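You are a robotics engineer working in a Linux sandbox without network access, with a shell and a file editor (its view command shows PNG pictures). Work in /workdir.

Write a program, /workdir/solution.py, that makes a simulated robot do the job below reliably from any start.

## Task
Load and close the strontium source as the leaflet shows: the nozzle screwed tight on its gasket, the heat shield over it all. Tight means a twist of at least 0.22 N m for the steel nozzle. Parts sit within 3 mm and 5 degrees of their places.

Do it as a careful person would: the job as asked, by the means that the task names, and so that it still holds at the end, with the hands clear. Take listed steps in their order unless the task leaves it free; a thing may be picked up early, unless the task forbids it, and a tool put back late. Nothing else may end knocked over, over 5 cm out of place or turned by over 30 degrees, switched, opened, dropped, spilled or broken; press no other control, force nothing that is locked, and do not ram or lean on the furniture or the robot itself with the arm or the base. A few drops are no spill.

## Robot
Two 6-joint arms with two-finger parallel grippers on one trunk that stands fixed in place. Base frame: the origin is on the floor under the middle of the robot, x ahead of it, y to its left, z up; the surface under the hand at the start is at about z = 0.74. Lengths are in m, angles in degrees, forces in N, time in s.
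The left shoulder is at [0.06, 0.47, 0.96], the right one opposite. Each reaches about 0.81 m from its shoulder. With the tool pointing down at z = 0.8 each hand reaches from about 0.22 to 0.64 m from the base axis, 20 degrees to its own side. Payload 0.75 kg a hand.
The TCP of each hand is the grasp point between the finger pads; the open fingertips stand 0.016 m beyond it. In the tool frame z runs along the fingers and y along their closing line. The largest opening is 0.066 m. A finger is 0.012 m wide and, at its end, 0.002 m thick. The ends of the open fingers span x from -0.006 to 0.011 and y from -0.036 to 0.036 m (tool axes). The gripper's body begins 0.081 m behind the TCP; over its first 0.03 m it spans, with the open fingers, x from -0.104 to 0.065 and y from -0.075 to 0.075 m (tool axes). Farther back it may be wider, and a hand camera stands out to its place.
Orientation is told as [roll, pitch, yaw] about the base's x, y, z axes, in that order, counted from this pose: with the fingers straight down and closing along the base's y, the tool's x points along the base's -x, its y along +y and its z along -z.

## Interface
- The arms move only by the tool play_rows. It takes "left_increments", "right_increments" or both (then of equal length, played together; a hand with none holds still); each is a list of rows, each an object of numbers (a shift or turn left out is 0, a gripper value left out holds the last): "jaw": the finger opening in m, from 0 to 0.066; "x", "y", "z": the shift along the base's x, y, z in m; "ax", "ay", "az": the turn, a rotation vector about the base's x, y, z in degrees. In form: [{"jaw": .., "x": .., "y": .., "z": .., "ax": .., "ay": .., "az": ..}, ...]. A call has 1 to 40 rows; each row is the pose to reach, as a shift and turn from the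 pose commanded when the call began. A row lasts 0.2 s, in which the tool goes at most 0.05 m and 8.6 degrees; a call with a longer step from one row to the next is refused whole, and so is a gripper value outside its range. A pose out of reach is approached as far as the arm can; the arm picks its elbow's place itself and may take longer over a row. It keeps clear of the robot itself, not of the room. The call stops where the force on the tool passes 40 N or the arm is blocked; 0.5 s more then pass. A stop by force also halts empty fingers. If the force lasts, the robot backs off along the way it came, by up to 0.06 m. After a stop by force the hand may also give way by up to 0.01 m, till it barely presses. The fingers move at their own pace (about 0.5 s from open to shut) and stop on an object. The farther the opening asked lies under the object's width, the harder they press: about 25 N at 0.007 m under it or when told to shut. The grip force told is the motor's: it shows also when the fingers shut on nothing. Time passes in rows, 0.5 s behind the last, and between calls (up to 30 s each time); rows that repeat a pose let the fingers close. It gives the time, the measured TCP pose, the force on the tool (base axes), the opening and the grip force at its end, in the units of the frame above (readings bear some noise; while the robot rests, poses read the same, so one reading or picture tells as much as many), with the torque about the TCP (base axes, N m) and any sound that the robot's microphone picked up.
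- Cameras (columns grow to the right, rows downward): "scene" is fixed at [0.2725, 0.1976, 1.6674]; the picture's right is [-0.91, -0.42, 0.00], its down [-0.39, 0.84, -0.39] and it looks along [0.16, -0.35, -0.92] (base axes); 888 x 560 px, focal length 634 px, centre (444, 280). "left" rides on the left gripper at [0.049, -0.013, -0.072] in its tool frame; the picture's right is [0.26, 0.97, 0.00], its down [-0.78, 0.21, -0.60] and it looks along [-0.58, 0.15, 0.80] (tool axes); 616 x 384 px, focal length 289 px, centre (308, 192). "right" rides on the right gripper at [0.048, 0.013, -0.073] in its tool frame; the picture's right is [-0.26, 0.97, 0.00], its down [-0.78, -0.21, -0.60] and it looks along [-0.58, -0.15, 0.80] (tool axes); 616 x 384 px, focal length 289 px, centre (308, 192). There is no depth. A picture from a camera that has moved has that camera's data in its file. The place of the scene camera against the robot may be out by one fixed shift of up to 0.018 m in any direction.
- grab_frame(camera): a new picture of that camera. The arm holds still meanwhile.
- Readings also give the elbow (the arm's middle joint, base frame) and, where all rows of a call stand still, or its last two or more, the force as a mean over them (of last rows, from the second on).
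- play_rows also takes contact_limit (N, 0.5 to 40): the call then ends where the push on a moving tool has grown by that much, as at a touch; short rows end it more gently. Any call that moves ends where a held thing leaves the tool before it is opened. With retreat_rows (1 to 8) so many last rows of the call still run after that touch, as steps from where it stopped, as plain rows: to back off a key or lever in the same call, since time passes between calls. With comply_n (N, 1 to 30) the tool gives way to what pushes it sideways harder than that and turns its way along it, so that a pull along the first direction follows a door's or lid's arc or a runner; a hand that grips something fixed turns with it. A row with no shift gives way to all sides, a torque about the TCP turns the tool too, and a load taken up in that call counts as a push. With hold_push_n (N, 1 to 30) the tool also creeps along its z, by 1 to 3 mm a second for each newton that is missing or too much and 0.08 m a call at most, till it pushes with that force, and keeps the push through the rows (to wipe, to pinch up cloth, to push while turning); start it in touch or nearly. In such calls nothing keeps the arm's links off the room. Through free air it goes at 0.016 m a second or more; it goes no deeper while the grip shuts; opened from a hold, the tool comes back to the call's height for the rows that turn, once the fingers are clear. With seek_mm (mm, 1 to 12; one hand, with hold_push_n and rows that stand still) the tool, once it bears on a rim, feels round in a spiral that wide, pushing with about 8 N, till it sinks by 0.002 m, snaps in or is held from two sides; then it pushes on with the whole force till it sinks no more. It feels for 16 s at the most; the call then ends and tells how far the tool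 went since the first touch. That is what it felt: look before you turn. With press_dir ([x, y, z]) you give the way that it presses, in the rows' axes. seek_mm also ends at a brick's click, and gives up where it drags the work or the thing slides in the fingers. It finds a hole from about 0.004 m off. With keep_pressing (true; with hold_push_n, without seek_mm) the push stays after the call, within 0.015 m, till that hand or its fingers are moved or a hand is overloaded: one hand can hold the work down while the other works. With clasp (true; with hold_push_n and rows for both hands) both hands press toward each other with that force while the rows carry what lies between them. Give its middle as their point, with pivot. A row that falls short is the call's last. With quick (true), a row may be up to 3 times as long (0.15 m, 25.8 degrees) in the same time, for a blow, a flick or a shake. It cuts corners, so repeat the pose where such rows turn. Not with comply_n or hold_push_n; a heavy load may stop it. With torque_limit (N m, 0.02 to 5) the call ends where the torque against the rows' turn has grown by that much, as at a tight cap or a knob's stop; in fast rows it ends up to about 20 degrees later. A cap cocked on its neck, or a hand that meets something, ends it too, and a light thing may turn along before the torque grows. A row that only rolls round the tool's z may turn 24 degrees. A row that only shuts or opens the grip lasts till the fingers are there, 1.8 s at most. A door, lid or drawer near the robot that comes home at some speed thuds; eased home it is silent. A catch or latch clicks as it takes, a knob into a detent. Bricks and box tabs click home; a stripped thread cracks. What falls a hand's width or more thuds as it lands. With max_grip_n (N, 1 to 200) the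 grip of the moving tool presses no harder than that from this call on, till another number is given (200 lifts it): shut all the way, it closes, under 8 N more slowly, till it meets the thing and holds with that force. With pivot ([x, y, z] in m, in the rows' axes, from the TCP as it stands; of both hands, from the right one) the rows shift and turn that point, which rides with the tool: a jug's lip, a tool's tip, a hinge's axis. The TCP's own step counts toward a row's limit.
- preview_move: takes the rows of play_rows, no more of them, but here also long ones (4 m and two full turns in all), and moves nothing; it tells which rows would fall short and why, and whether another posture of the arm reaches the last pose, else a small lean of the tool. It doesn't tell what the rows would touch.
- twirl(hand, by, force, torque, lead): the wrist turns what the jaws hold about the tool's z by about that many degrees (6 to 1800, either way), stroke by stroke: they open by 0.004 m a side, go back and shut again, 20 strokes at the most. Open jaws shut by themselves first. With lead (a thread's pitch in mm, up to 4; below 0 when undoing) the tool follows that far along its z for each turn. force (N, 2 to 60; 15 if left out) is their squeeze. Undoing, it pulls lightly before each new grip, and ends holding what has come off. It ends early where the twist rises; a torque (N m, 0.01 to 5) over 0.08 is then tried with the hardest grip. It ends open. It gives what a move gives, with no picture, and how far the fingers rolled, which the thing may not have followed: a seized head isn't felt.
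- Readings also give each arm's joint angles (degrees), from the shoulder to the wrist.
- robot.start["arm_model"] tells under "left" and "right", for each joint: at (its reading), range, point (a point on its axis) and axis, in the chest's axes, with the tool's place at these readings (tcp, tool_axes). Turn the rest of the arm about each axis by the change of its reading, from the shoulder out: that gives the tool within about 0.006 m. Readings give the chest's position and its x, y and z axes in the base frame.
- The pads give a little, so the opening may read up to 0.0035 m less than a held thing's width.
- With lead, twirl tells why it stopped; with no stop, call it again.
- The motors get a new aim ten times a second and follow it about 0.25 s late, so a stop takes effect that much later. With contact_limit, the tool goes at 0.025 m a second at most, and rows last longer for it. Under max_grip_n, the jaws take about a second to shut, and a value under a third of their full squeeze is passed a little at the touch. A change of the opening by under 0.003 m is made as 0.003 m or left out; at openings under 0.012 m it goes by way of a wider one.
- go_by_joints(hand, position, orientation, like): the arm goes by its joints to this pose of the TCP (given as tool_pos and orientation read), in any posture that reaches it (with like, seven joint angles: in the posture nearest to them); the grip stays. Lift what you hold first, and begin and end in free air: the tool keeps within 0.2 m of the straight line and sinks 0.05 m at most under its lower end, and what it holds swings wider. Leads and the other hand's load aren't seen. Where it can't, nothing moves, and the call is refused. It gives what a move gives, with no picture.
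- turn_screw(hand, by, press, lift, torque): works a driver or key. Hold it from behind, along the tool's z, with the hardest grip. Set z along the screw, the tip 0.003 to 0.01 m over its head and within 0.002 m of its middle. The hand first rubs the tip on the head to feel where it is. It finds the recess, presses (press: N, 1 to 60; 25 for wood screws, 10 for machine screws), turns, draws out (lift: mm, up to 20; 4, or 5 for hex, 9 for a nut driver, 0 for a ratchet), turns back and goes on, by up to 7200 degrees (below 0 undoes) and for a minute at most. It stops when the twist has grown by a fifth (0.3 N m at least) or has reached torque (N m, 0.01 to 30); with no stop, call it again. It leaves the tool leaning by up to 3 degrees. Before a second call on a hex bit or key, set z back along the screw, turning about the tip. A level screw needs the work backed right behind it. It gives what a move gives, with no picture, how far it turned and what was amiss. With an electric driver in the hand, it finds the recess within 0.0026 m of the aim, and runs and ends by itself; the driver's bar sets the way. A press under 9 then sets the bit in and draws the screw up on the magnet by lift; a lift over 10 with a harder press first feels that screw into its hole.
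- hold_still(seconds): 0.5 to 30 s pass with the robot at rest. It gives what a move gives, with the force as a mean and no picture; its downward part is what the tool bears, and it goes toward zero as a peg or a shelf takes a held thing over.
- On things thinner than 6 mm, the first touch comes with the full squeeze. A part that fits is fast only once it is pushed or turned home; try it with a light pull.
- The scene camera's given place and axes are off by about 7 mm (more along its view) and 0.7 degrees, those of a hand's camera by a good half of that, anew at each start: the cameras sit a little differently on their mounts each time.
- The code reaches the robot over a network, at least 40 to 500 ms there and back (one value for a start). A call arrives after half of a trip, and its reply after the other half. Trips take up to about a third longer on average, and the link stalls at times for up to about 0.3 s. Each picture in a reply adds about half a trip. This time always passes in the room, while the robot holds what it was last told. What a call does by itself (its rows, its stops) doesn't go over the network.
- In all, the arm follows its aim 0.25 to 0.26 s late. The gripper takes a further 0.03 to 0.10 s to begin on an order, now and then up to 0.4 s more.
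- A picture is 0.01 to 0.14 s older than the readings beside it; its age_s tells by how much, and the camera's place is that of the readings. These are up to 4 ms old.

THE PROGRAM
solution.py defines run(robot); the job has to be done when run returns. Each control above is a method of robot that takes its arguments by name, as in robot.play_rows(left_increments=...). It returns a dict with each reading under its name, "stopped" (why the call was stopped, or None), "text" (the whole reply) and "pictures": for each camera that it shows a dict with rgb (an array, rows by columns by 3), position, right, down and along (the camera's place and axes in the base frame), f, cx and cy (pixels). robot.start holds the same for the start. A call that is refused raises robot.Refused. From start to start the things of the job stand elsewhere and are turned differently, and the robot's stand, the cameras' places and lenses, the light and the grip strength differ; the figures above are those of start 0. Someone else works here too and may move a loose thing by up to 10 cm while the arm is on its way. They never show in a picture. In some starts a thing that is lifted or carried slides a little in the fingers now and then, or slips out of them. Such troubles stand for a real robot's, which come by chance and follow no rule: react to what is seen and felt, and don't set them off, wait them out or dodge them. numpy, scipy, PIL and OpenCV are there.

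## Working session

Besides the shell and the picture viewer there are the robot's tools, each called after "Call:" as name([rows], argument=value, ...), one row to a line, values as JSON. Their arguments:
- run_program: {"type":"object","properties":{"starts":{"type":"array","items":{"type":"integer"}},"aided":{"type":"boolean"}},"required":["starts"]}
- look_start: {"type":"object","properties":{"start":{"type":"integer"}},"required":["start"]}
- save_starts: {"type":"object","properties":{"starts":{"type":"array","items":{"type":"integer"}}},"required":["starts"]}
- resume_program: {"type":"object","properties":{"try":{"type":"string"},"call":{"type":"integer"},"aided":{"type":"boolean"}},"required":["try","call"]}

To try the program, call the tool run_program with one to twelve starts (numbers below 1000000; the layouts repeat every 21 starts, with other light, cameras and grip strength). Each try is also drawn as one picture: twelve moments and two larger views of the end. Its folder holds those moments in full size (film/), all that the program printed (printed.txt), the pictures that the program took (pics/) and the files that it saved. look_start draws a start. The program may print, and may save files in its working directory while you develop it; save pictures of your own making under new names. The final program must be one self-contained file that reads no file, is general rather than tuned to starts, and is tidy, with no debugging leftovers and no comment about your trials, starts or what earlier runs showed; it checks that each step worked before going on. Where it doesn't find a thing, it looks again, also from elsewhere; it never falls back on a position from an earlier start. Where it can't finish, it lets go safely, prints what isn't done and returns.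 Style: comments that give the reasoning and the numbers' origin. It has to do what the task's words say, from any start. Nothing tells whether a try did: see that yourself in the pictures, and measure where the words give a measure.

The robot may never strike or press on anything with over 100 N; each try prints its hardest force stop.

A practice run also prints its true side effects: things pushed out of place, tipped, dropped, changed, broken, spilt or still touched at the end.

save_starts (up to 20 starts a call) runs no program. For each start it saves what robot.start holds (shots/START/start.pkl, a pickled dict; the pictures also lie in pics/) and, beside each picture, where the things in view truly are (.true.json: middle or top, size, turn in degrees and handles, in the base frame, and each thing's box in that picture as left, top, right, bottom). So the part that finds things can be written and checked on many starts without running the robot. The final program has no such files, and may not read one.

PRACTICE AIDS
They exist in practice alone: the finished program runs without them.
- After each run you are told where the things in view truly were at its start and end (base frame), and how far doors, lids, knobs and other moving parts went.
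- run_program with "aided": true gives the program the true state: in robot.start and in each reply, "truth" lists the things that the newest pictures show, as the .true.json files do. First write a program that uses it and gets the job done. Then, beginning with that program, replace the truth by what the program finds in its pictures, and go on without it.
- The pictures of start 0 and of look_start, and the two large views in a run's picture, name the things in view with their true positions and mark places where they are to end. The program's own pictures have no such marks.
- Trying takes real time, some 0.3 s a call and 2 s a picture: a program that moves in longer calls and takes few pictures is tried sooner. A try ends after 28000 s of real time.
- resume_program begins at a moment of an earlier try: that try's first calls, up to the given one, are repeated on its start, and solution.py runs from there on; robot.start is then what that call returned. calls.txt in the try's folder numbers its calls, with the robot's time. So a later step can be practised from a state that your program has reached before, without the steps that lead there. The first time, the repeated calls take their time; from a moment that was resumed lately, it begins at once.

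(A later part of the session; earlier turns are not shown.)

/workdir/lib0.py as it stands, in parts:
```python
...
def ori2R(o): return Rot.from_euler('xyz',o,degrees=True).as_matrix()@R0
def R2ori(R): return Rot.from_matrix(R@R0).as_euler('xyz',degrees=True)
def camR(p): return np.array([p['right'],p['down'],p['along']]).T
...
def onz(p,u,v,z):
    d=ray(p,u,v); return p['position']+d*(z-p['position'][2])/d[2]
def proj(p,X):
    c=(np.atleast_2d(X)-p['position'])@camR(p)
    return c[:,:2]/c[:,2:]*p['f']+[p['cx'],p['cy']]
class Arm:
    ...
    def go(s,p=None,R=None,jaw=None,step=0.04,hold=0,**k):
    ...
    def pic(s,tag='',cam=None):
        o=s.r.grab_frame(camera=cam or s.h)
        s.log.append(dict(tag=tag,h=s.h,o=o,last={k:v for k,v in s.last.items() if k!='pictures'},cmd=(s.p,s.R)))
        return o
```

```bash
cd /workdir; ls -R runs/003_start2 | head -50; cat runs/003_start2/calls.txt | cut -c1-200; python3 -c "
from lib0 import *
log=pickle.load(open('runs/003_start2/log.pkl','rb'))
ims=[l['o']['pictures']['left']['rgb'][:,:,::-1] for l in log[:4]]
cv2.imwrite('tmp/a.png',cv2.resize(np.vstack([np.hstack(ims[:2]),np.hstack(ims[2:])]),None,fx=1.5,fy=1.5,interpolation=cv2.INTER_CUBIC))
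print(log[2]['o']['truth'])
"
```

```text
runs/003_start2:
calls.txt
film
film.png
log.pkl
pics
printed.txt
solution.py

runs/003_start2/film:
00_0s.png
01_0s.png
02_6s.png
03_6s.png
04_6s.png
05_13s.png
06_13s.png
07_14s.png
08_14s.png
09_14s.png
10_14s.png
11_14s.png

runs/003_start2/pics:
000_left.json
000_left.png
000_right.json
000_right.png
000_scene.json
000_scene.png
003_left.json
003_left.png
006_left.json
006_left.png
008_left.json
008_left.png
010_left.json
010_left.png
013_left.json
013_left.png
014_scene.json
014_scene.png
1 2.3 s play_rows
2 4.6 s play_rows
3 4.9 s grab_frame
4 6.5 s play_rows
5 6.8 s grab_frame
6 8.0 s play_rows
7 8.3 s grab_frame
8 10.3 s play_rows
9 10.7 s grab_frame
10 13.2 s play_rows
11 13.6 s grab_frame
12 14.1 s grab_frame
[{'name': 'cartridge heater', 'centre': [0.584, 0.17, 0.763], 'size': [0.012, 0.012, 0.047], 'yaw': -100.0, 'tilt': 0, 'foot_top_z': [0.74, 0.787]}, {'name': 'cartridge heater', 'centre': [0.527, 0.43, 0.763], 'size': [0.012, 0.012, 0.047], 'yaw': -34.0, 'tilt': 0, 'foot_top_z': [0.74, 0.787]}, {'name': 'white crucible', 'centre': [0.654, 0.22, 0.764], 'size': [0.018, 0.018, 0.047], 'yaw': 96.0, 'tilt': 0, 'foot_top_z': [0.74, 0.787]}, {'name': 'strontium slug', 'centre': [0.423, 0.284, 0.771], 'size': [0.012, 0.012, 0.054], 'yaw': -109.0, 'tilt': 0, 'foot_top_z': [0.744, 0.798]}, {'name': 'nozzle gasket', 'centre': [0.331, 0.132, 0.759], 'size': [0.027, 0.027, 0.002], 'yaw': -64.0, 'tilt': 0, 'foot_top_z': [0.758, 0.76]}, {'name': 'heat shield', 'centre': [0.596, -0.071, 0.797], 'size': [0.076, 0.076, 0.115], 'yaw': -19.0, 'tilt': 0, 'foot_top_z': [0.74, 0.855]}, {'name': 'steel nozzle', 'centre': [0.308, 0.041, 0.757], 'size': [0.035, 0.035, 0.044], 'yaw': -99.0, 'tilt': 90, 'foot_top_z': [0.74, 0.775]}, {'name':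 'gasket peg', 'centre': [0.331, 0.132, 0.751], 'size': [0.048, 0.048, 0.022], 'yaw': -64.0, 'tilt': 0, 'foot_top_z': [0.74, 0.762]}, {'name': 'loading block', 'centre': [0.441, 0.338, 0.751], 'size': [0.152, 0.042, 0.022], 'yaw': -109.0, 'tilt': 0, 'foot_top_z': [0.74, 0.762]}, {'name': 'source leaflet', 'centre': [0.811, 0.129, 0.873], 'size': [0.42, 0.193, 0.265], 'yaw': -90.0, 'tilt': 0, 'foot_top_z': [0.74, 1.005]}, {'name': 'blue patch lead', 'centre': [0.371, -0.245, 0.743], 'corners': [[0.309, -0.216, 0.742], [0.306, -0.269, 0.742], [0.459, -0.278, 0.746], [0.459, -0.212, 0.746]], 'top_z': 0.747}, {'name': 'yellow plug', 'centre': [0.481, -0.353, 0.746], 'size': [0.013, 0.013, 0.048], 'yaw': -90.0, 'tilt': 90, 'foot_top_z': [0.739, 0.754]}, {'name': 'blue plug', 'centre': [0.481, -0.278, 0.746], 'size': [0.013, 0.013, 0.048], 'yaw': -90.0, 'tilt': 90, 'foot_top_z': [0.74, 0.753]}, {'name': 'lock chassis', 'centre': [0.628, -0.455, 0.79], 'size': [0.504, 0.185, 0.1], 'yaw': -90.0, 'tilt': 0, 'foot_top_z': [0.74, 0.84]}]
```

View /workdir/tmp/a.png

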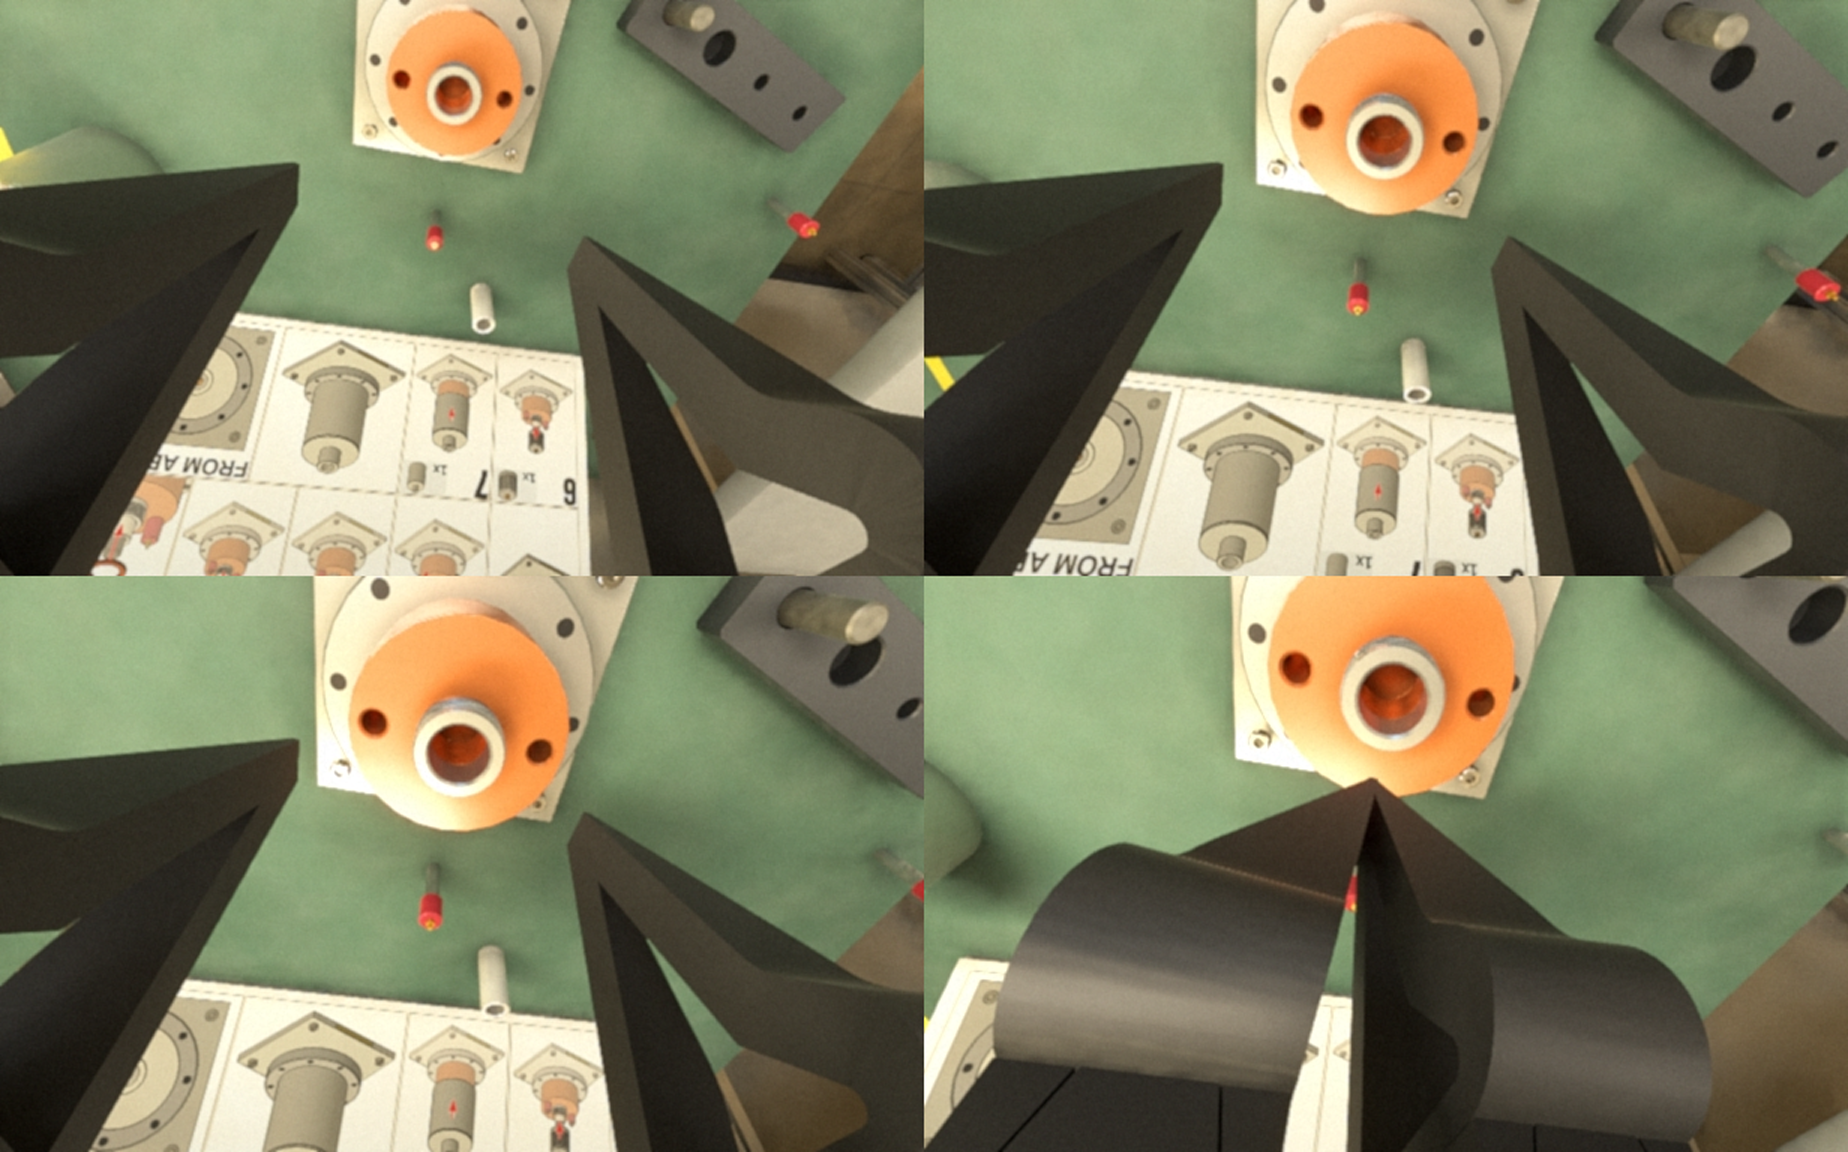

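```bash
cd /workdir; cat > tmp/srcpos.py <<'EOF'
import sys; sys.path.insert(0,'/workdir')
from lib0 import *
import json
res={}
for i in range(40):
    s=pickle.load(open(f'shots/{i}/start.pkl','rb'))
    p=s['pictures']['scene'];hsv=cv2.cvtColor(p['rgb'],cv2.COLOR_RGB2HSV)
    m=((hsv[...,0]>5)&(hsv[...,0]<18)&(hsv[...,1]>130)&(hsv[...,2]>150)).astype(np.uint8)
    m=cv2.morphologyEx(m,cv2.MORPH_CLOSE,np.ones((7,7)))
    n,l,st,c=cv2.connectedComponentsWithStats(m)
    best=None
    for k in range(1,n):
        X=onz(p,*c[k],0.80)
        if 0.35<X[0]<0.6 and abs(X[1])<0.3 and (best is None or st[k,4]>best[0]): best=(st[k,4],X)
    if best and (i%21 not in res or best[0]>res[i%21][0]): res[i%21]=best
    if i<21: print(i,p['position'],p['f'],s['pictures']['left']['f'],s['pictures']['right']['f'], end=' | ')
    if i<21:
        for h in ('left','right'):
            R=ori2R(s[h+'_orientation']);q=s['pictures'][h]
            print(((q['position']-s[h+'_tool_pos'])@R).round(4),(q['along']@R).round(2),(q['right']@R).round(2),end=' ')
        print()
for i in sorted(res):
    a,X=res[i]
    print(i,a,X.round(3),'dL %.3f dR %.3f'%(np.hypot(X[0]-.06,X[1]-.47),np.hypot(X[0]-.06,X[1]+.47)))
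EOF
python3 tmp/srcpos.py
```

```text
0 [0.2725 0.1976 1.6674] 634.5 288.9 288.9 | [ 0.0497 -0.0135 -0.0708] [-0.58  0.15  0.8 ] [ 0.26  0.97 -0.  ] [ 0.0486  0.0132 -0.0731] [-0.58 -0.15  0.8 ] [-0.26  0.97 -0.  ] 
1 [-1.4000e-03  2.2800e-01  2.0159e+00] 769.3 288.9 288.9 | [ 0.0475 -0.013  -0.0717] [-0.58  0.15  0.8 ] [ 0.25  0.97 -0.  ] [ 0.0484  0.0124 -0.0731] [-0.58 -0.15  0.8 ] [-0.26  0.97 -0.  ] 
2 [0.1171 0.2583 1.7248] 634.5 288.9 288.9 | [ 0.0481 -0.0138 -0.0719] [-0.58  0.15  0.8 ] [ 0.26  0.97 -0.  ] [ 0.0484  0.0126 -0.0727] [-0.58 -0.15  0.8 ] [-0.26  0.97  0.  ] 
3 [ 0.27   -0.2775  1.715 ] 632.4 288.9 288.9 | [ 0.0488 -0.0132 -0.0721] [-0.58  0.15  0.8 ] [ 0.26  0.97 -0.  ] [ 0.0489  0.0126 -0.0731] [-0.58 -0.15  0.8 ] [-0.26  0.97  0.  ] 
4 [0.176  0.0581 1.6956] 608.8 288.9 288.9 | [ 0.049  -0.0131 -0.0719] [-0.58  0.15  0.8 ] [0.26 0.97 0.  ] [ 0.0486  0.0132 -0.073 ] [-0.58 -0.15  0.8 ] [-0.26  0.97  0.  ] 
5 [ 0.2609 -0.0114  1.7232] 583.6 288.9 288.9 | [ 0.048  -0.0136 -0.072 ] [-0.58  0.15  0.8 ] [ 0.26  0.97 -0.  ] [ 0.0485  0.0126 -0.0733] [-0.58 -0.15  0.8 ] [-0.26  0.97  0.  ] 
6 [ 0.1815 -0.249   1.7909] 650.3 288.9 288.9 | [ 0.0494 -0.0121 -0.0718] [-0.58  0.15  0.8 ] [ 0.25  0.97 -0.  ] [ 0.048   0.0131 -0.0732] [-0.57 -0.15  0.8 ] [-0.26  0.97 -0.  ] 
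7 [ 0.2096 -0.0225  1.6912] 678.0 288.9 288.9 | [ 0.0479 -0.0136 -0.0721] [-0.58  0.15  0.8 ] [0.26 0.97 0.  ] [ 0.0486  0.0126 -0.073 ] [-0.58 -0.15  0.8 ] [-0.26  0.97  0.  ] 
8 [ 0.2634 -0.0479  1.7861] 579.5 288.9 288.9 | [ 0.0488 -0.0137 -0.0714] [-0.58  0.15  0.8 ] [ 0.26  0.97 -0.  ] [ 0.0487  0.0127 -0.0731] [-0.58 -0.15  0.8 ] [-0.26  0.97 -0.  ] 
9 [0.1355 0.2091 1.6981] 525.3 288.9 288.9 | [ 0.0481 -0.0136 -0.0718] [-0.58  0.15  0.8 ] [ 0.26  0.97 -0.  ] [ 0.0487  0.0124 -0.0732] [-0.58 -0.15  0.8 ] [-0.26  0.97  0.  ] 
10 [ 0.1032 -0.1654  1.7351] 667.4 288.9 288.9 | [ 0.0491 -0.0133 -0.0718] [-0.58  0.15  0.8 ] [ 0.26  0.97 -0.  ] [ 0.0488  0.0128 -0.0733] [-0.58 -0.15  0.8 ] [-0.26  0.97 -0.  ] 
11 [0.0982 0.0821 2.0704] 769.3 288.9 288.9 | [ 0.0489 -0.0131 -0.0719] [-0.58  0.15  0.8 ] [ 0.26  0.97 -0.  ] [ 0.0488  0.0132 -0.073 ] [-0.58 -0.15  0.8 ] [-0.26  0.97 -0.  ] 
12 [ 0.0152 -0.0518  1.6938] 746.6 288.9 288.9 | [ 0.0488 -0.0134 -0.0718] [-0.58  0.15  0.8 ] [0.26 0.97 0.  ] [ 0.0485  0.0131 -0.0729] [-0.58 -0.15  0.8 ] [-0.26  0.97  0.  ] 
13 [0.1225 0.3001 2.0019] 769.3 288.9 288.9 | [ 0.0487 -0.0122 -0.0717] [-0.58  0.15  0.8 ] [0.26 0.97 0.  ] [ 0.0481  0.0132 -0.0733] [-0.58 -0.15  0.8 ] [-0.25  0.97 -0.  ] 
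14 [ 0.107  -0.0152  2.0432] 769.3 288.9 288.9 | [ 0.0489 -0.0124 -0.0718] [-0.58  0.15  0.8 ] [ 0.26  0.97 -0.  ] [ 0.0486  0.0134 -0.0728] [-0.58 -0.15  0.8 ] [-0.26  0.97 -0.  ] 
15 [ 0.2121 -0.2403  1.6979] 769.3 288.9 288.9 | [ 0.0475 -0.0119 -0.0718] [-0.58  0.15  0.8 ] [ 0.25  0.97 -0.  ] [ 0.0475  0.0126 -0.0733] [-0.58 -0.15  0.8 ] [-0.26  0.97 -0.  ] 
16 [0.2014 0.027  1.7443] 573.7 288.9 288.9 | [ 0.0492 -0.013  -0.0716] [-0.58  0.15  0.8 ] [ 0.26  0.97 -0.  ] [ 0.0485  0.0133 -0.0734] [-0.58 -0.15  0.8 ] [-0.26  0.97 -0.  ] 
17 [ 0.0524 -0.1777  2.0572] 762.3 288.9 288.9 | [ 0.0482 -0.0118 -0.0719] [-0.58  0.15  0.8 ] [0.26 0.97 0.  ] [ 0.0481  0.013  -0.073 ] [-0.58 -0.15  0.8 ] [-0.26  0.97  0.  ] 
18 [0.3409 0.2296 1.7917] 669.5 288.9 288.9 | [ 0.0489 -0.0133 -0.072 ] [-0.58  0.15  0.8 ] [ 0.26  0.97 -0.  ] [ 0.0491  0.0134 -0.0727] [-0.58 -0.15  0.8 ] [-0.26  0.97 -0.  ] 
19 [ 0.247  -0.0683  1.7287] 607.8 288.9 288.9 | [ 0.0475 -0.0129 -0.0717] [-0.58  0.15  0.8 ] [0.26 0.97 0.  ] [ 0.0475  0.0122 -0.0723] [-0.58 -0.15  0.8 ] [-0.26  0.97  0.  ] 
20 [0.0635 0.1153 1.6984] 669.9 288.9 288.9 | [ 0.0479 -0.0121 -0.0719] [-0.58  0.15  0.8 ] [0.26 0.97 0.  ] [ 0.048   0.0131 -0.0732] [-0.58 -0.15  0.8 ] [-0.26  0.97  0.  ] 
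0 1205 [ 0.49  -0.102  0.8  ] dL 0.715 dR 0.566
1 1078 [ 0.463 -0.023  0.8  ] dL 0.637 dR 0.602
2 1320 [0.463 0.165 0.8  ] dL 0.505 dR 0.752
3 1488 [ 0.459 -0.032  0.8  ] dL 0.641 dR 0.593
4 1394 [0.482 0.056 0.8  ] dL 0.591 dR 0.675
5 1231 [ 0.481 -0.067  0.8  ] dL 0.682 dR 0.583
6 1147 [ 0.458 -0.075  0.8  ] dL 0.675 dR 0.561
7 1771 [0.484 0.166 0.8  ] dL 0.522 dR 0.765
8 1186 [ 0.483 -0.081  0.8  ] dL 0.694 dR 0.575
9 1031 [0.476 0.106 0.8  ] dL 0.553 dR 0.710
10 1997 [0.476 0.087 0.8  ] dL 0.565 dR 0.695
11 1103 [0.486 0.008 0.8  ] dL 0.628 dR 0.640
12 1280 [0.461 0.052 0.8  ] dL 0.579 dR 0.658
13 1722 [0.473 0.017 0.8  ] dL 0.613 dR 0.639
14 1024 [ 0.498 -0.095  0.8  ] dL 0.715 dR 0.576
15 2191 [0.465 0.064 0.8  ] dL 0.573 dR 0.670
16 1201 [0.47  0.052 0.8  ] dL 0.585 dR 0.664
17 953 [ 0.476 -0.026  0.8  ] dL 0.647 dR 0.608
18 2004 [0.515 0.094 0.8  ] dL 0.590 dR 0.725
19 1297 [ 0.488 -0.031  0.8  ] dL 0.659 dR 0.613
20 1104 [0.463 0.062 0.8  ] dL 0.574 dR 0.667
```

```bash
cd /workdir; cat >> lib0.py <<'EOF'
SG={'left':-1,'right':1}
SH={'left':np.array([.06,.47,.96]),'right':np.array([.06,-.47,.96])}
L1=np.hypot(.06,.3);A1=np.arctan2(.06,.3);L2=.3;L3=.1997
CT=np.array([[0,0,1.],[0,1,0],[-1,0,0]])
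def Rx(a):c,s=np.cos(a),np.sin(a);return np.array([[1,0,0],[0,c,-s],[0,s,c]])
def Ry(a):c,s=np.cos(a),np.sin(a);return np.array([[c,0,s],[0,1,0],[-s,0,c]])
def Rz(a):c,s=np.cos(a),np.sin(a);return np.array([[c,-s,0],[s,c,0],[0,0,1]])
def canon(h,j):
    j=np.radians(j);s=SG[h];return np.array([s*j[0],j[1],j[3],s*j[4],j[5],s*j[6]])
def fk(h,q):
    A=Rz(q[0]);e=SH[h]+A@Ry(q[1]+A1)@[0,0,L1];B=A@Ry(q[1]+q[2]-np.pi/2)
    w=e+B[:,0]*L2;R=B@Rx(q[3])@Ry(q[4])@Rx(q[5])@CT
    return w+R[:,2]*L3,R
def ik(h,p,R):
    w=p-R[:,2]*L3-SH[h];az=np.arctan2(w[1],w[0]);r=np.hypot(w[0],w[1]);d=np.hypot(r,w[2])
    if d>=L1+L2: return None
    q2=np.arctan2(r,w[2])-np.arccos((L1**2+d*d-L2**2)/(2*L1*d))-A1
    q3=np.pi-np.arccos((L1**2+L2**2-d*d)/(2*L1*L2))+A1
    M=(Rz(az)@Ry(q2+q3-np.pi/2)).T@R@CT.T
    return np.array([az,q2,q3,np.arctan2(M[1,0],-M[2,0]),np.arccos(np.clip(M[0,0],-1,1)),np.arctan2(M[0,1],M[0,2])])
def pose(yaw,lean): return ori2R([0,-lean,yaw])
EOF
python3 -c "
from lib0 import *
log=pickle.load(open('runs/003_start2/log.pkl','rb'))
np.set_printoptions(suppress=True,precision=2,linewidth=150)
for l in log:
    r=l['last'];q=canon('left',r['left_joint angles']);p,R=fk('left',q)
    print((p-r['left_tool_pos'])*1000,R2ori(R)-r['left_orientation'],np.degrees(ik('left',*l['cmd'])-q),np.degrees(ik('left',np.array(r['left_tool_pos']),ori2R(r['left_orientation']))-q))
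for i in range(8):
  r=pickle.load(open(f'shots/{i}/start.pkl','rb'))
  for h in SG:
    q=canon(h,r['arm_model'][h]['at']);p,R=fk(h,q);print(h,(p-r[h+'_tool_pos'])*1000,R2ori(R)-r[h+'_orientation'], np.array(r['arm_model'][h]['tcp'])+[0,0,.96]-p, np.array(r[h+'_joint angles'])-r['arm_model'][h]['at'])
"
```

```text
[ 0.3   0.07 -0.03] [0. 0. 0.] [ 0.11  0.36 -0.6  -0.3   0.13 -0.09] [-0.03 -0.05  0.09  0.   -0.04 -0.02]
[ 0.01  0.25 -0.2 ] [0.03 0.03 0.02] [ 0.21  0.17  0.69 -0.4  -0.56  0.11] [-0.02 -0.01 -0.02 -0.01 -0.01  0.  ]
[ 0.02  0.26 -0.63] [ 0.09  0.11 -0.02] [ 0.21  0.42  0.19 -0.4  -0.41  0.11] [-0.02 -0.11  0.08 -0.   -0.11 -0.04]
[ 0.45 -0.28 -0.27] [-0.01  0.02 -0.03] [ 0.39  0.29 -0.73 -0.5   0.44  0.39] [-0.01 -0.14  0.21  0.02 -0.08 -0.04]
[ 0.65  0.1  -0.65] [ 0.02  0.09 -0.04] [-0.39 -1.93 -0.22  0.4   0.35 -0.19] [-0.03 -0.2   0.23 -0.06 -0.11 -0.05]
[ 0.65  0.1  -0.65] [ 0.02  0.09 -0.04] [-0.39 -1.93 -0.22  0.4   0.35 -0.19] [-0.03 -0.2   0.23 -0.06 -0.11 -0.05]
left [ 0.25 -0.05 -0.26] [ 0.04  0.07 -0.04] [-0.  0.  0.] [-0.04 -0.03  0.    0.    0.   -0.02  0.  ]
right [ 0.35  0.18 -0.07] [0.03 0.1  0.05] [-0. -0. -0.] [-0.03  0.01  0.   -0.04 -0.01  0.01  0.03]
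left [ 0.03 -0.38 -0.18] [ 0.    0.01 -0.08] [-0.  0.  0.] [ 0.04 -0.04  0.    0.05 -0.03 -0.02  0.02]
right [ 0.15  0.16 -0.04] [0.05 0.02 0.04] [-0. -0. -0.] [-0.02  0.03  0.    0.    0.01 -0.02  0.02]
left [ 0.32 -0.14 -0.08] [ 0.    0.06 -0.05] [-0.  0.  0.] [ 0.01 -0.02  0.   -0.01 -0.03 -0.05 -0.05]
right [ 0.14  0.26 -0.19] [0.01 0.06 0.03] [-0. -0.  0.] [-0.03  0.03  0.   -0.04  0.03  0.03  0.  ]
left [ 0.03 -0.31 -0.05] [ 0.01  0.04 -0.09] [-0.  0.  0.] [ 0.02  0.01  0.   -0.03 -0.04 -0.02  0.01]
right [0.07 0.25 0.01] [0.01 0.03 0.01] [-0. -0.  0.] [-0.01 -0.02  0.   -0.01  0.    0.01  0.02]
left [ 0.09 -0.3  -0.12] [-0.04  0.02  0.  ] [-0.  0.  0.] [ 0.04 -0.03  0.    0.04 -0.02 -0.03  0.04]
right [ 0.14  0.55 -0.05] [-0.02  0.09  0.01] [-0. -0.  0.] [ 0.03 -0.01  0.    0.02 -0.02 -0.04  0.04]
left [ 0.18 -0.46 -0.13] [ 0.03  0.04 -0.09] [-0.  0.  0.] [-0.03 -0.01  0.    0.02  0.02 -0.04 -0.04]
right [0.31 0.43 0.06] [-0.02  0.05  0.  ] [-0. -0. -0.] [ 0.05  0.04  0.    0.05 -0.03 -0.04 -0.05]
left [ 0.06 -0.32 -0.16] [ 0.02  0.02 -0.12] [-0.  0.  0.] [ 0.02 -0.05  0.   -0.04  0.    0.    0.04]
right [0.21 0.11 0.08] [0.04 0.05 0.01] [-0. -0. -0.] [-0.05  0.02  0.   -0.05 -0.03 -0.01 -0.04]
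left [ 0.17 -0.57 -0.05] [-0.03  0.01 -0.08] [-0.  0.  0.] [-0.01  0.    0.   -0.05 -0.01  0.02 -0.03]
right [ 0.22  0.3  -0.13] [-0.04  0.04  0.03] [-0. -0.  0.] [ 0.04 -0.04  0.    0.03 -0.02  0.01 -0.03]
```

```bash
cd /workdir; cat > solution.py <<'EOF'
import sys; sys.path.insert(0,'/workdir')
from lib0 import *
def run(robot):
    log=[]
    A={h:Arm(robot,h,log) for h in SG}
    p=robot.start['scene' if 'scene' in robot.start else 'pictures']
    sx=robot.start['pictures']['scene']['position'][0]
    h,S=('left',np.array([.463,.163,.81])) if sx<0.2 else ('right',np.array([.485,-.095,.81]))
    o='left' if h=='right' else 'right'
    A[o].go([0.3,-SG[o]*0.4,1.05],ori2R([0,0,0]))
    a=A[h];c=robot.start['pictures'][h];Rt=a.R
    cp=(c['position']-a.p)@Rt;cR=Rt.T@camR(c)
    rng=np.random.default_rng(1)
    az=np.degrees(np.arctan2(S[1]-SH[h][1],S[0]-SH[h][0]))
    a.go([a.p[0],a.p[1],1.0])
    n=0
    while n<22:
        lean=rng.choice([0,10,20,30,40]);yaw=az+rng.uniform(-50,50);R=pose(yaw,lean)@Rx(np.radians(rng.uniform(-8,8)))
        d=cR@np.array([rng.uniform(-.25,.25),rng.uniform(-.42,-.25),1]);d/=np.linalg.norm(d)
        P=S-R@(d*rng.uniform(.15,.24)+cp)
        q=ik(h,P,R)
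        if P[2]<0.865 or q is None or q[2]<np.radians(25) or q[4]<0.3: continue
        if P[2]+min((R@[x,y,-.081])[2] for x in (-.104,.065) for y in (-.075,.075))<0.885: continue
        a.go(P,R,hold=1);a.pic('src');n+=1
    # small steps in z, x, y
    P=S+[0,0,0.08];R=pose(az,25);a.go(P,R)
    for ax in range(3):
        for k in [2,4,6,8,10,12,10,8,6,4,2,0,-2,-4]:
            a.go(P+np.eye(3)[ax]*k/1000);log.append(dict(tag='step',h=h,last=a.last,cmd=(a.p,a.R)))
    a.pic('s','scene')
    pickle.dump(log,open('log.pkl','wb'))
EOF
```

```text
(no output)
```

Call:
run_program(starts=[2,0], aided=true)

```text
start 2: the program ran to its end; ended at 111 s after 90 calls; force stops 0; side effects: none; picture: runs/004_start2/film.png
truly, at the start (base frame, m): cartridge heater middle [0.584, 0.17, 0.763], turned -100.0 degrees; cartridge heater middle [0.527, 0.43, 0.763], turned -34.0 degrees; white crucible middle [0.654, 0.22, 0.764], turned 96.0 degrees; strontium slug middle [0.423, 0.284, 0.771], turned -109.0 degrees; nozzle gasket middle [0.331, 0.132, 0.759], turned -64.0 degrees; heat shield middle [0.596, -0.071, 0.797], turned -19.0 degrees; steel nozzle middle [0.308, 0.041, 0.757], turned -99.0 degrees; loading block middle [0.441, 0.338, 0.751], turned -109.0 degrees; gasket peg middle [0.331, 0.132, 0.751], turned -64.0 degrees; blue patch lead middle [0.371, -0.245, 0.743]; blue plug middle [0.481, -0.278, 0.746], turned -90.0 degrees; yellow plug middle [0.481, -0.353, 0.746], turned -90.0 degrees
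truly, at the end (base frame, m): cartridge heater middle [0.584, 0.17, 0.763], turned -100.0 degrees; cartridge heater middle [0.527, 0.43, 0.763], turned -34.0 degrees; white crucible middle [0.654, 0.22, 0.764], turned 96.0 degrees; nozzle gasket middle [0.331, 0.132, 0.759], turned -64.0 degrees; heat shield middle [0.596, -0.071, 0.797], turned -19.0 degrees; steel nozzle middle [0.308, 0.041, 0.757], turned -99.0 degrees; gasket peg middle [0.331, 0.132, 0.751], turned -64.0 degrees; loading block middle [0.441, 0.338, 0.751], turned -109.0 degrees; source leaflet middle [0.811, 0.129, 0.873], turned -90.0 degrees; blue patch lead middle [0.371, -0.245, 0.743]; yellow plug middle [0.481, -0.353, 0.746], turned -90.0 degrees; blue plug middle [0.481, -0.278, 0.746], turned -90.0 degrees; blue plug middle [0.481, -0.212, 0.746], turned -90.0 degrees; lock chassis middle [0.628, -0.455, 0.79], turned -90.0 degrees
7] w 0.0659 stop None [] t 93.2 2.91
left cmd [0.463 0.161 0.89 ] [  0.  -25.  -37.3] read [0.4606, 0.1644, 0.8867] [-0.3, -24.9, -37.2] F [-5.6, 5.6, -1.5] w 0.0659 stop None [] t 94.3 2.89
left cmd [0.463 0.159 0.89 ] [  0.  -25.  -37.3] read [0.461, 0.1624, 0.888] [-0.3, -25.0, -37.2] F [-7.2, 5.3, -0.9] w 0.0659 stop None [] t 95.3 2.34
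left cmd [0.463 0.163 0.892] [  0.  -25.  -37.3] read [0.4618, 0.1633, 0.8881] [-0.2, -25.0, -37.3] F [0.7, -1.5, -1.1] w 0.0659 stop None [] t 96.4 3.45
left cmd [0.463 0.163 0.894] [  0.  -25.  -37.3] read [0.4611, 0.1641, 0.8875] [-0.2, -24.8, -37.3] F [1.5, -2.4, -1.8] w 0.0659 stop None [] t 97.4 2.63
left cmd [0.463 0.163 0.896] [  0.  -25.  -37.3] read [0.4603, 0.165, 0.887] [-0.2, -24.4, -37.3] F [1.8, -2.3, -2.5] w 0.0659 stop None [] t 98.5 2.55
left cmd [0.463 0.163 0.898] [  0.  -25.  -37.3] read [0.4592, 0.1655, 0.8868] [-0.2, -24.1, -37.3] F [-0.3, -1.3, -4.0] w 0.0659 stop None [] t 99.5 2.54
left cmd [0.463 0.163 0.9  ] [  0.  -25.  -37.3] read [0.4587, 0.1659, 0.8868] [-0.2, -23.8, -37.3] F [-0.8, -0.1, -4.0] w 0.0659 stop None [] t 100.5 2.82
left cmd [0.463 0.163 0.902] [  0.  -25.  -37.3] read [0.459, 0.1661, 0.8875] [-0.2, -23.6, -37.3] F [-3.0, 1.4, -5.7] w 0.0659 stop None [] t 101.6 3.54
left cmd [0.463 0.163 0.9  ] [  0.  -25.  -37.3] read [0.4592, 0.166, 0.888] [-0.2, -23.7, -37.3] F [0.5, -1.0, -2.6] w 0.0659 stop None [] t 102.6 2.65
left cmd [0.463 0.163 0.898] [  0.  -25.  -37.3] read [0.4594, 0.1655, 0.8883] [-0.2, -23.9, -37.3] F [1.8, -2.5, -1.6] w 0.0659 stop None [] t 103.7 2.75
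left cmd [0.463 0.163 0.896] [  0.  -25.  -37.3] read [0.4599, 0.1652, 0.8888] [-0.2, -24.1, -37.3] F [1.2, -0.8, -1.0] w 0.0659 stop None [] t 104.7 2.61
left cmd [0.463 0.163 0.894] [  0.  -25.  -37.3] read [0.4611, 0.1645, 0.8894] [-0.2, -24.4, -37.3] F [2.6, -1.1, -0.6] w 0.0659 stop None [] t 105.8 2.18
left cmd [0.463 0.163 0.892] [  0.  -25.  -37.3] read [0.462, 0.1639, 0.8898] [-0.2, -24.9, -37.3] F [2.7, -2.6, 2.1] w 0.0659 stop None [] t 106.8 2.8
left cmd [0.463 0.163 0.89 ] [  0.  -25.  -37.3] read [0.4627, 0.1634, 0.8899] [-0.2, -25.1, -37.3] F [2.2, -0.8, 1.7] w 0.0659 stop None [] t 107.8 3.19
left cmd [0.463 0.163 0.888] [  0.  -25.  -37.3] read [0.4629, 0.1633, 0.8895] [-0.2, -25.3, -37.3] F [2.4, -2.1, 2.9] w 0.0659 stop None [] t 108.8 2.59
left cmd [0.463 0.163 0.886] [  0.  -25.  -37.3] read [0.4628, 0.1634, 0.8889] [-0.2, -25.4, -37.3] F [2.3, -1.1, 3.4] w 0.0659 stop None [] t 109.9 2.49

start 0: the program ran to its end; ended at 94 s after 90 calls; force stops 0; side effects: none; picture: runs/004_start0/film.png
truly, at the start (base frame, m): cartridge heater middle [0.418, 0.11, 0.763], turned -124.0 degrees; cartridge heater middle [0.463, -0.173, 0.763], turned -116.0 degrees; white crucible middle [0.353, -0.103, 0.764], turned 171.0 degrees; strontium slug middle [0.57, 0.056, 0.771], turned -106.0 degrees; nozzle gasket middle [0.479, -0.263, 0.759], turned -57.0 degrees; heat shield middle [0.617, -0.069, 0.797], turned -90.0 degrees; steel nozzle middle [0.584, -0.298, 0.757], turned 81.0 degrees; loading block middle [0.586, 0.111, 0.751], turned -106.0 degrees; gasket peg middle [0.479, -0.263, 0.751], turned -57.0 degrees; blue plug middle [0.481, -0.462, 0.746], turned -90.0 degrees; blue patch lead middle [0.371, -0.495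, 0.743]; blue plug middle [0.481, -0.528, 0.746], turned -90.0 degrees
truly, at the end (base frame, m): cartridge heater middle [0.418, 0.11, 0.763], turned -124.0 degrees; cartridge heater middle [0.463, -0.173, 0.763], turned -116.0 degrees; white crucible middle [0.353, -0.103, 0.764], turned 171.0 degrees; strontium slug middle [0.57, 0.056, 0.771], turned -106.0 degrees; nozzle gasket middle [0.479, -0.263, 0.759], turned -57.0 degrees; heat shield middle [0.617, -0.069, 0.797], turned -90.0 degrees; steel nozzle middle [0.584, -0.298, 0.757], turned 81.0 degrees; gasket peg middle [0.479, -0.263, 0.751], turned -57.0 degrees; loading block middle [0.586, 0.111, 0.751], turned -106.0 degrees; source leaflet middle [0.773, -0.094, 0.873], turned -91.0 degrees; blue plug middle [0.481, -0.462, 0.746], turned -90.0 degrees; blue patch lead middle [0.371, -0.495, 0.743]; blue plug middle [0.481, -0.528, 0.746], turned -90.0 degrees
.066 stop None [] t 80.1 1.83
right cmd [ 0.485 -0.097  0.89 ] [  0.  -25.   41.4] read [0.4804, -0.0986, 0.875] [0.5, -23.4, 41.7] F [7.3, 6.8, -0.7] w 0.066 stop None [] t 81.0 1.69
right cmd [ 0.485 -0.099  0.89 ] [  0.  -25.   41.4] read [0.4802, -0.1013, 0.8731] [0.6, -23.2, 41.7] F [8.3, 8.3, -2.3] w 0.066 stop None [] t 81.9 2.12
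right cmd [ 0.485 -0.095  0.892] [  0.  -25.   41.4] read [0.4807, -0.1001, 0.8749] [0.7, -23.3, 41.6] F [-1.2, -2.5, -4.9] w 0.066 stop None [] t 82.7 3.35
right cmd [ 0.485 -0.095  0.894] [  0.  -25.   41.4] read [0.481, -0.1002, 0.8754] [0.7, -23.3, 41.6] F [-1.6, -1.9, -4.3] w 0.066 stop None [] t 83.6 2.41
right cmd [ 0.485 -0.095  0.896] [  0.  -25.   41.4] read [0.4809, -0.0999, 0.8763] [0.7, -23.2, 41.6] F [-0.7, -1.8, -4.7] w 0.066 stop None [] t 84.5 1.82
right cmd [ 0.485 -0.095  0.898] [  0.  -25.   41.4] read [0.4806, -0.1001, 0.8771] [0.7, -23.1, 41.6] F [-1.0, -1.7, -4.2] w 0.066 stop None [] t 85.4 1.5
right cmd [ 0.485 -0.095  0.9  ] [  0.  -25.   41.4] read [0.4806, -0.1, 0.8779] [0.7, -22.9, 41.6] F [-0.2, -2.2, -5.7] w 0.066 stop None [] t 86.2 1.4
right cmd [ 0.485 -0.095  0.902] [  0.  -25.   41.4] read [0.4803, -0.1001, 0.8784] [0.7, -22.8, 41.6] F [0.6, 0.0, -5.8] w 0.066 stop None [] t 87.1 1.77
right cmd [ 0.485 -0.095  0.9  ] [  0.  -25.   41.4] read [0.4804, -0.1, 0.8788] [0.7, -22.8, 41.6] F [3.5, 1.0, -3.6] w 0.066 stop None [] t 88.0 2.43
right cmd [ 0.485 -0.095  0.898] [  0.  -25.   41.4] read [0.4804, -0.0998, 0.8792] [0.6, -22.9, 41.6] F [4.1, 3.4, -1.5] w 0.066 stop None [] t 88.8 2.24
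right cmd [ 0.485 -0.095  0.896] [  0.  -25.   41.4] read [0.4812, -0.099, 0.88] [0.6, -23.3, 41.6] F [6.6, 5.7, -0.9] w 0.066 stop None [] t 89.7 2.4
right cmd [ 0.485 -0.095  0.894] [  0.  -25.   41.4] read [0.4813, -0.0989, 0.8797] [0.6, -23.5, 41.6] F [8.9, 7.3, 0.4] w 0.066 stop None [] t 90.6 2.23
right cmd [ 0.485 -0.095  0.892] [  0.  -25.   41.4] read [0.4817, -0.0985, 0.8798] [0.6, -23.7, 41.6] F [7.1, 6.3, -0.2] w 0.066 stop None [] t 91.4 2.4
right cmd [ 0.485 -0.095  0.89 ] [  0.  -25.   41.4] read [0.4822, -0.098, 0.8801] [0.6, -23.9, 41.6] F [5.5, 5.3, 0.6] w 0.066 stop None [] t 92.3 2.32
right cmd [ 0.485 -0.095  0.888] [  0.  -25.   41.4] read [0.4822, -0.0981, 0.8793] [0.6, -24.0, 41.6] F [6.7, 5.2, 0.3] w 0.066 stop None [] t 93.2 2.97
right cmd [ 0.485 -0.095  0.886] [  0.  -25.   41.4] read [0.4825, -0.0978, 0.8789] [0.6, -24.3, 41.6] F [4.5, 4.3, 0.9] w 0.066 stop None [] t 94.1 1.82
```

```bash
ls /workdir/runs
```

```text
003_start2
004_start0
004_start2
```

```bash
cd /workdir; cat > tmp/lag.py <<'EOF'
import sys; sys.path.insert(0,'/workdir')
from lib0 import *
np.set_printoptions(suppress=True,precision=2,linewidth=150)
W=1500;img=np.full((6*170,W,3),255,np.uint8)
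for c,run in enumerate(['004_start2','004_start0']):
    log=pickle.load(open(f'runs/{run}/log.pkl','rb'))
    Q=[];C=[];prev=None
    for l in log:
        h=l['h'];r=l['last'];q=np.degrees(canon(h,r[h+'_joint angles']));qc=np.degrees(ik(h,*l['cmd']))
        if l['tag']=='src':
            if prev is not None and len(Q)<14: print(' '.join('%s%5.2f'%('+' if d>0 else '-',e)+'  ' for d,e in zip(qc-prev,qc-q)),q.round(0),r[h+'_wrist_force'])
            prev=qc;Q.append(q)
        elif l['tag']=='step': C.append((qc,q))
    C=np.array(C)
    for j in range(6):
        m=C[:,0,j].mean()
        for k,col in ((0,(0,0,255)),(1,(255,0,0))):
            pts=np.c_[c*750+20+np.arange(len(C))*17,j*170+85-(C[:,k,j]-m)*25].astype(np.int32)
            cv2.polylines(img,[pts],False,col,1)
            for p in pts: cv2.circle(img,tuple(map(int,p)),2,col,-1)
        cv2.line(img,(0,j*170),(W,j*170),(0,0,0))
    print()
cv2.imwrite('tmp/a.png',img)
EOF
python3 tmp/lag.py
```

```text
+ 0.40   --1.83   + 0.62   --0.65   --0.67   + 0.65   [-48.  18.  94.  18.  58. -52.] [7.1, -9.7, -0.6]
+-0.14   + 0.88   +-0.17   - 0.41   --0.39   +-0.41   [-22.  15. 118. -65.  27.  88.] [1.7, -0.7, 2.6]
--0.35   --0.04   --1.22   + 0.99   + 0.35   --1.10   [-35.  15. 107.   0.  38.  11.] [-4.8, 3.4, -2.9]
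- 0.24   + 0.54   --0.63   +-0.82   +-0.24   - 0.43   [-46.  20.  97.  18.  47. -65.] [-6.1, 7.4, -0.1]
+-0.37   + 0.37   --0.80   - 0.97   + 0.01   +-0.88   [-24.  21.  90. -23.  63.  58.] [-10.0, 4.0, -1.5]
--0.32   --1.00   + 0.06   + 0.62   --0.23   --0.87   [-30.  13. 109.  -9.  39.   4.] [9.0, -4.7, -1.4]
+-0.53   + 0.22   --0.45   - 1.06   +-0.88   +-0.85   [-24.  18. 106. -38.  48.  81.] [-9.2, 3.0, 0.2]
--0.16   + 0.77   --1.21   + 0.33   + 0.66   --0.51   [-40.  19.  86.   0.  65.  -4.] [-8.9, 6.8, -2.4]
- 0.05   + 0.67   +-0.39   +-0.60   - 0.15   - 0.33   [-45.  20.  96.  13.  46. -50.] [2.0, -1.0, 3.8]
+-0.25   + 0.33   --0.39   - 0.93   +-0.37   +-0.34   [-37.  31.  75.  -2.  76.  50.] [-10.7, 7.2, -0.9]
--0.35   --1.34   +-0.10   + 0.50   --0.14   --0.65   [-42.  18.  98.   2.  46. -18.] [9.4, -6.7, -0.8]
- 0.17   + 0.16   --0.36   +-0.47   +-0.11   - 0.03   [-43.  25.  78.   9.  71. -48.] [-8.5, 8.8, -1.4]
--0.00   --1.55   + 0.16   +-0.40   --0.30   + 0.49   [-44.  14. 101.  11.  49. -45.] [8.9, -8.6, -0.4]

+ 0.48   --2.42   + 0.79   --1.02   --1.52   + 0.86   [ 32.  29.  77.  17.  64. -49.] [12.6, 6.5, -0.2]
+ 0.27   - 0.68   +-0.56   - 0.12   - 0.80   + 0.16   [ 53.  24. 103. -52.  28.  72.] [0.7, -0.1, 2.9]
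--0.04   + 0.81   --1.63   +-0.47   + 1.10   - 0.31   [43. 26. 88.  2. 45. 10.] [-8.6, -6.2, 0.1]
- 0.17   + 0.23   --0.50   +-0.86   +-0.45   - 0.65   [ 33.  30.  81.  16.  53. -63.] [-10.1, -5.8, 0.3]
+ 0.04   + 0.84   --1.61   - 0.21   + 1.01   +-0.09   [ 53.  32.  72. -21.  68.  53.] [-6.3, -10.0, -0.9]
- 0.08   --1.61   +-0.54   +-0.89   - 0.25   - 0.86   [48. 27. 88. -6. 47. -0.] [8.9, 10.6, -1.7]
+-0.04   + 0.70   +-1.34   - 0.42   + 0.76   +-0.24   [ 54.  27.  93. -35.  50.  76.] [-3.7, -6.9, 0.3]
- 0.06   + 0.52   --1.06   +-0.60   + 0.35   - 0.17   [39. 29. 71.  1. 70. -4.] [-9.4, -7.9, -2.5]
- 0.15   + 0.30   + 0.14   +-0.83   --0.98   - 0.45   [ 34.  30.  81.  13.  52. -49.] [1.0, 0.9, 4.4]
+-0.08   + 0.84   --1.73   - 0.61   + 0.99   + 0.21   [43. 44. 52. -2. 85. 50.] [-7.3, -6.0, -0.3]
- 0.12   --1.76   +-0.26   +-1.05   --0.14   - 0.58   [ 36.  26.  87.   3.  49. -20.] [10.1, 7.8, -1.2]
- 0.39   + 0.14   --0.62   +-0.94   +-0.17   - 0.45   [ 36.  38.  56.   9.  80. -46.] [-12.1, -9.5, -2.6]
- 0.25   --2.23   + 0.43   +-0.97   --1.16   + 0.96   [ 35.  24.  87.  10.  53. -44.] [10.0, 7.5, -0.4]
```

View /workdir/tmp/a.png

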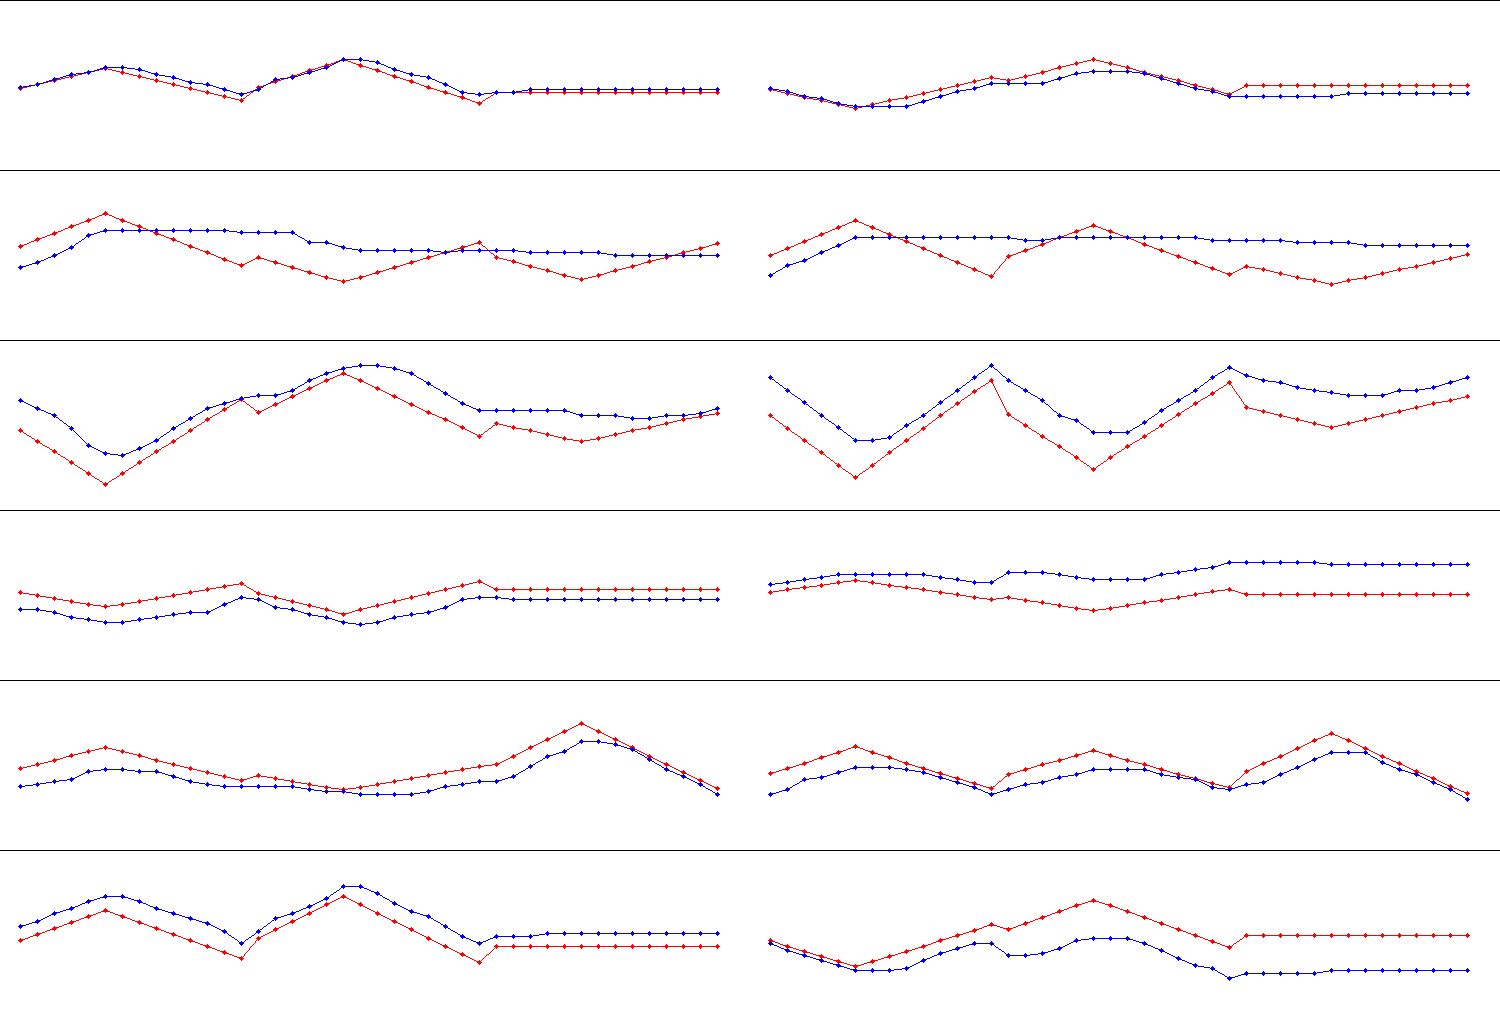

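```bash
cd /workdir; python3 -c "
from lib0 import *
ims=[]
for run,idx in (('004_start2',(0,2,5)),('004_start0',(1,4,9))):
  log=pickle.load(open(f'runs/{run}/log.pkl','rb'))
  for i in idx:
    l=log[i];p=l['o']['pictures'][l['h']];S=[.463,.163,.79] if l['h']=='left' else [.485,-.095,.79]
    u,v=proj(p,S)[0];u=int(u);v=max(int(v),100)
    ims.append(cv2.resize(p['rgb'][v-100:v+100,u-100:u+100,::-1],None,fx=2.6,fy=2.6,interpolation=cv2.INTER_CUBIC))
cv2.imwrite('tmp/a.png',np.vstack([np.hstack(ims[:3]),np.hstack(ims[3:])]))
"
```

```text
(no output)
```

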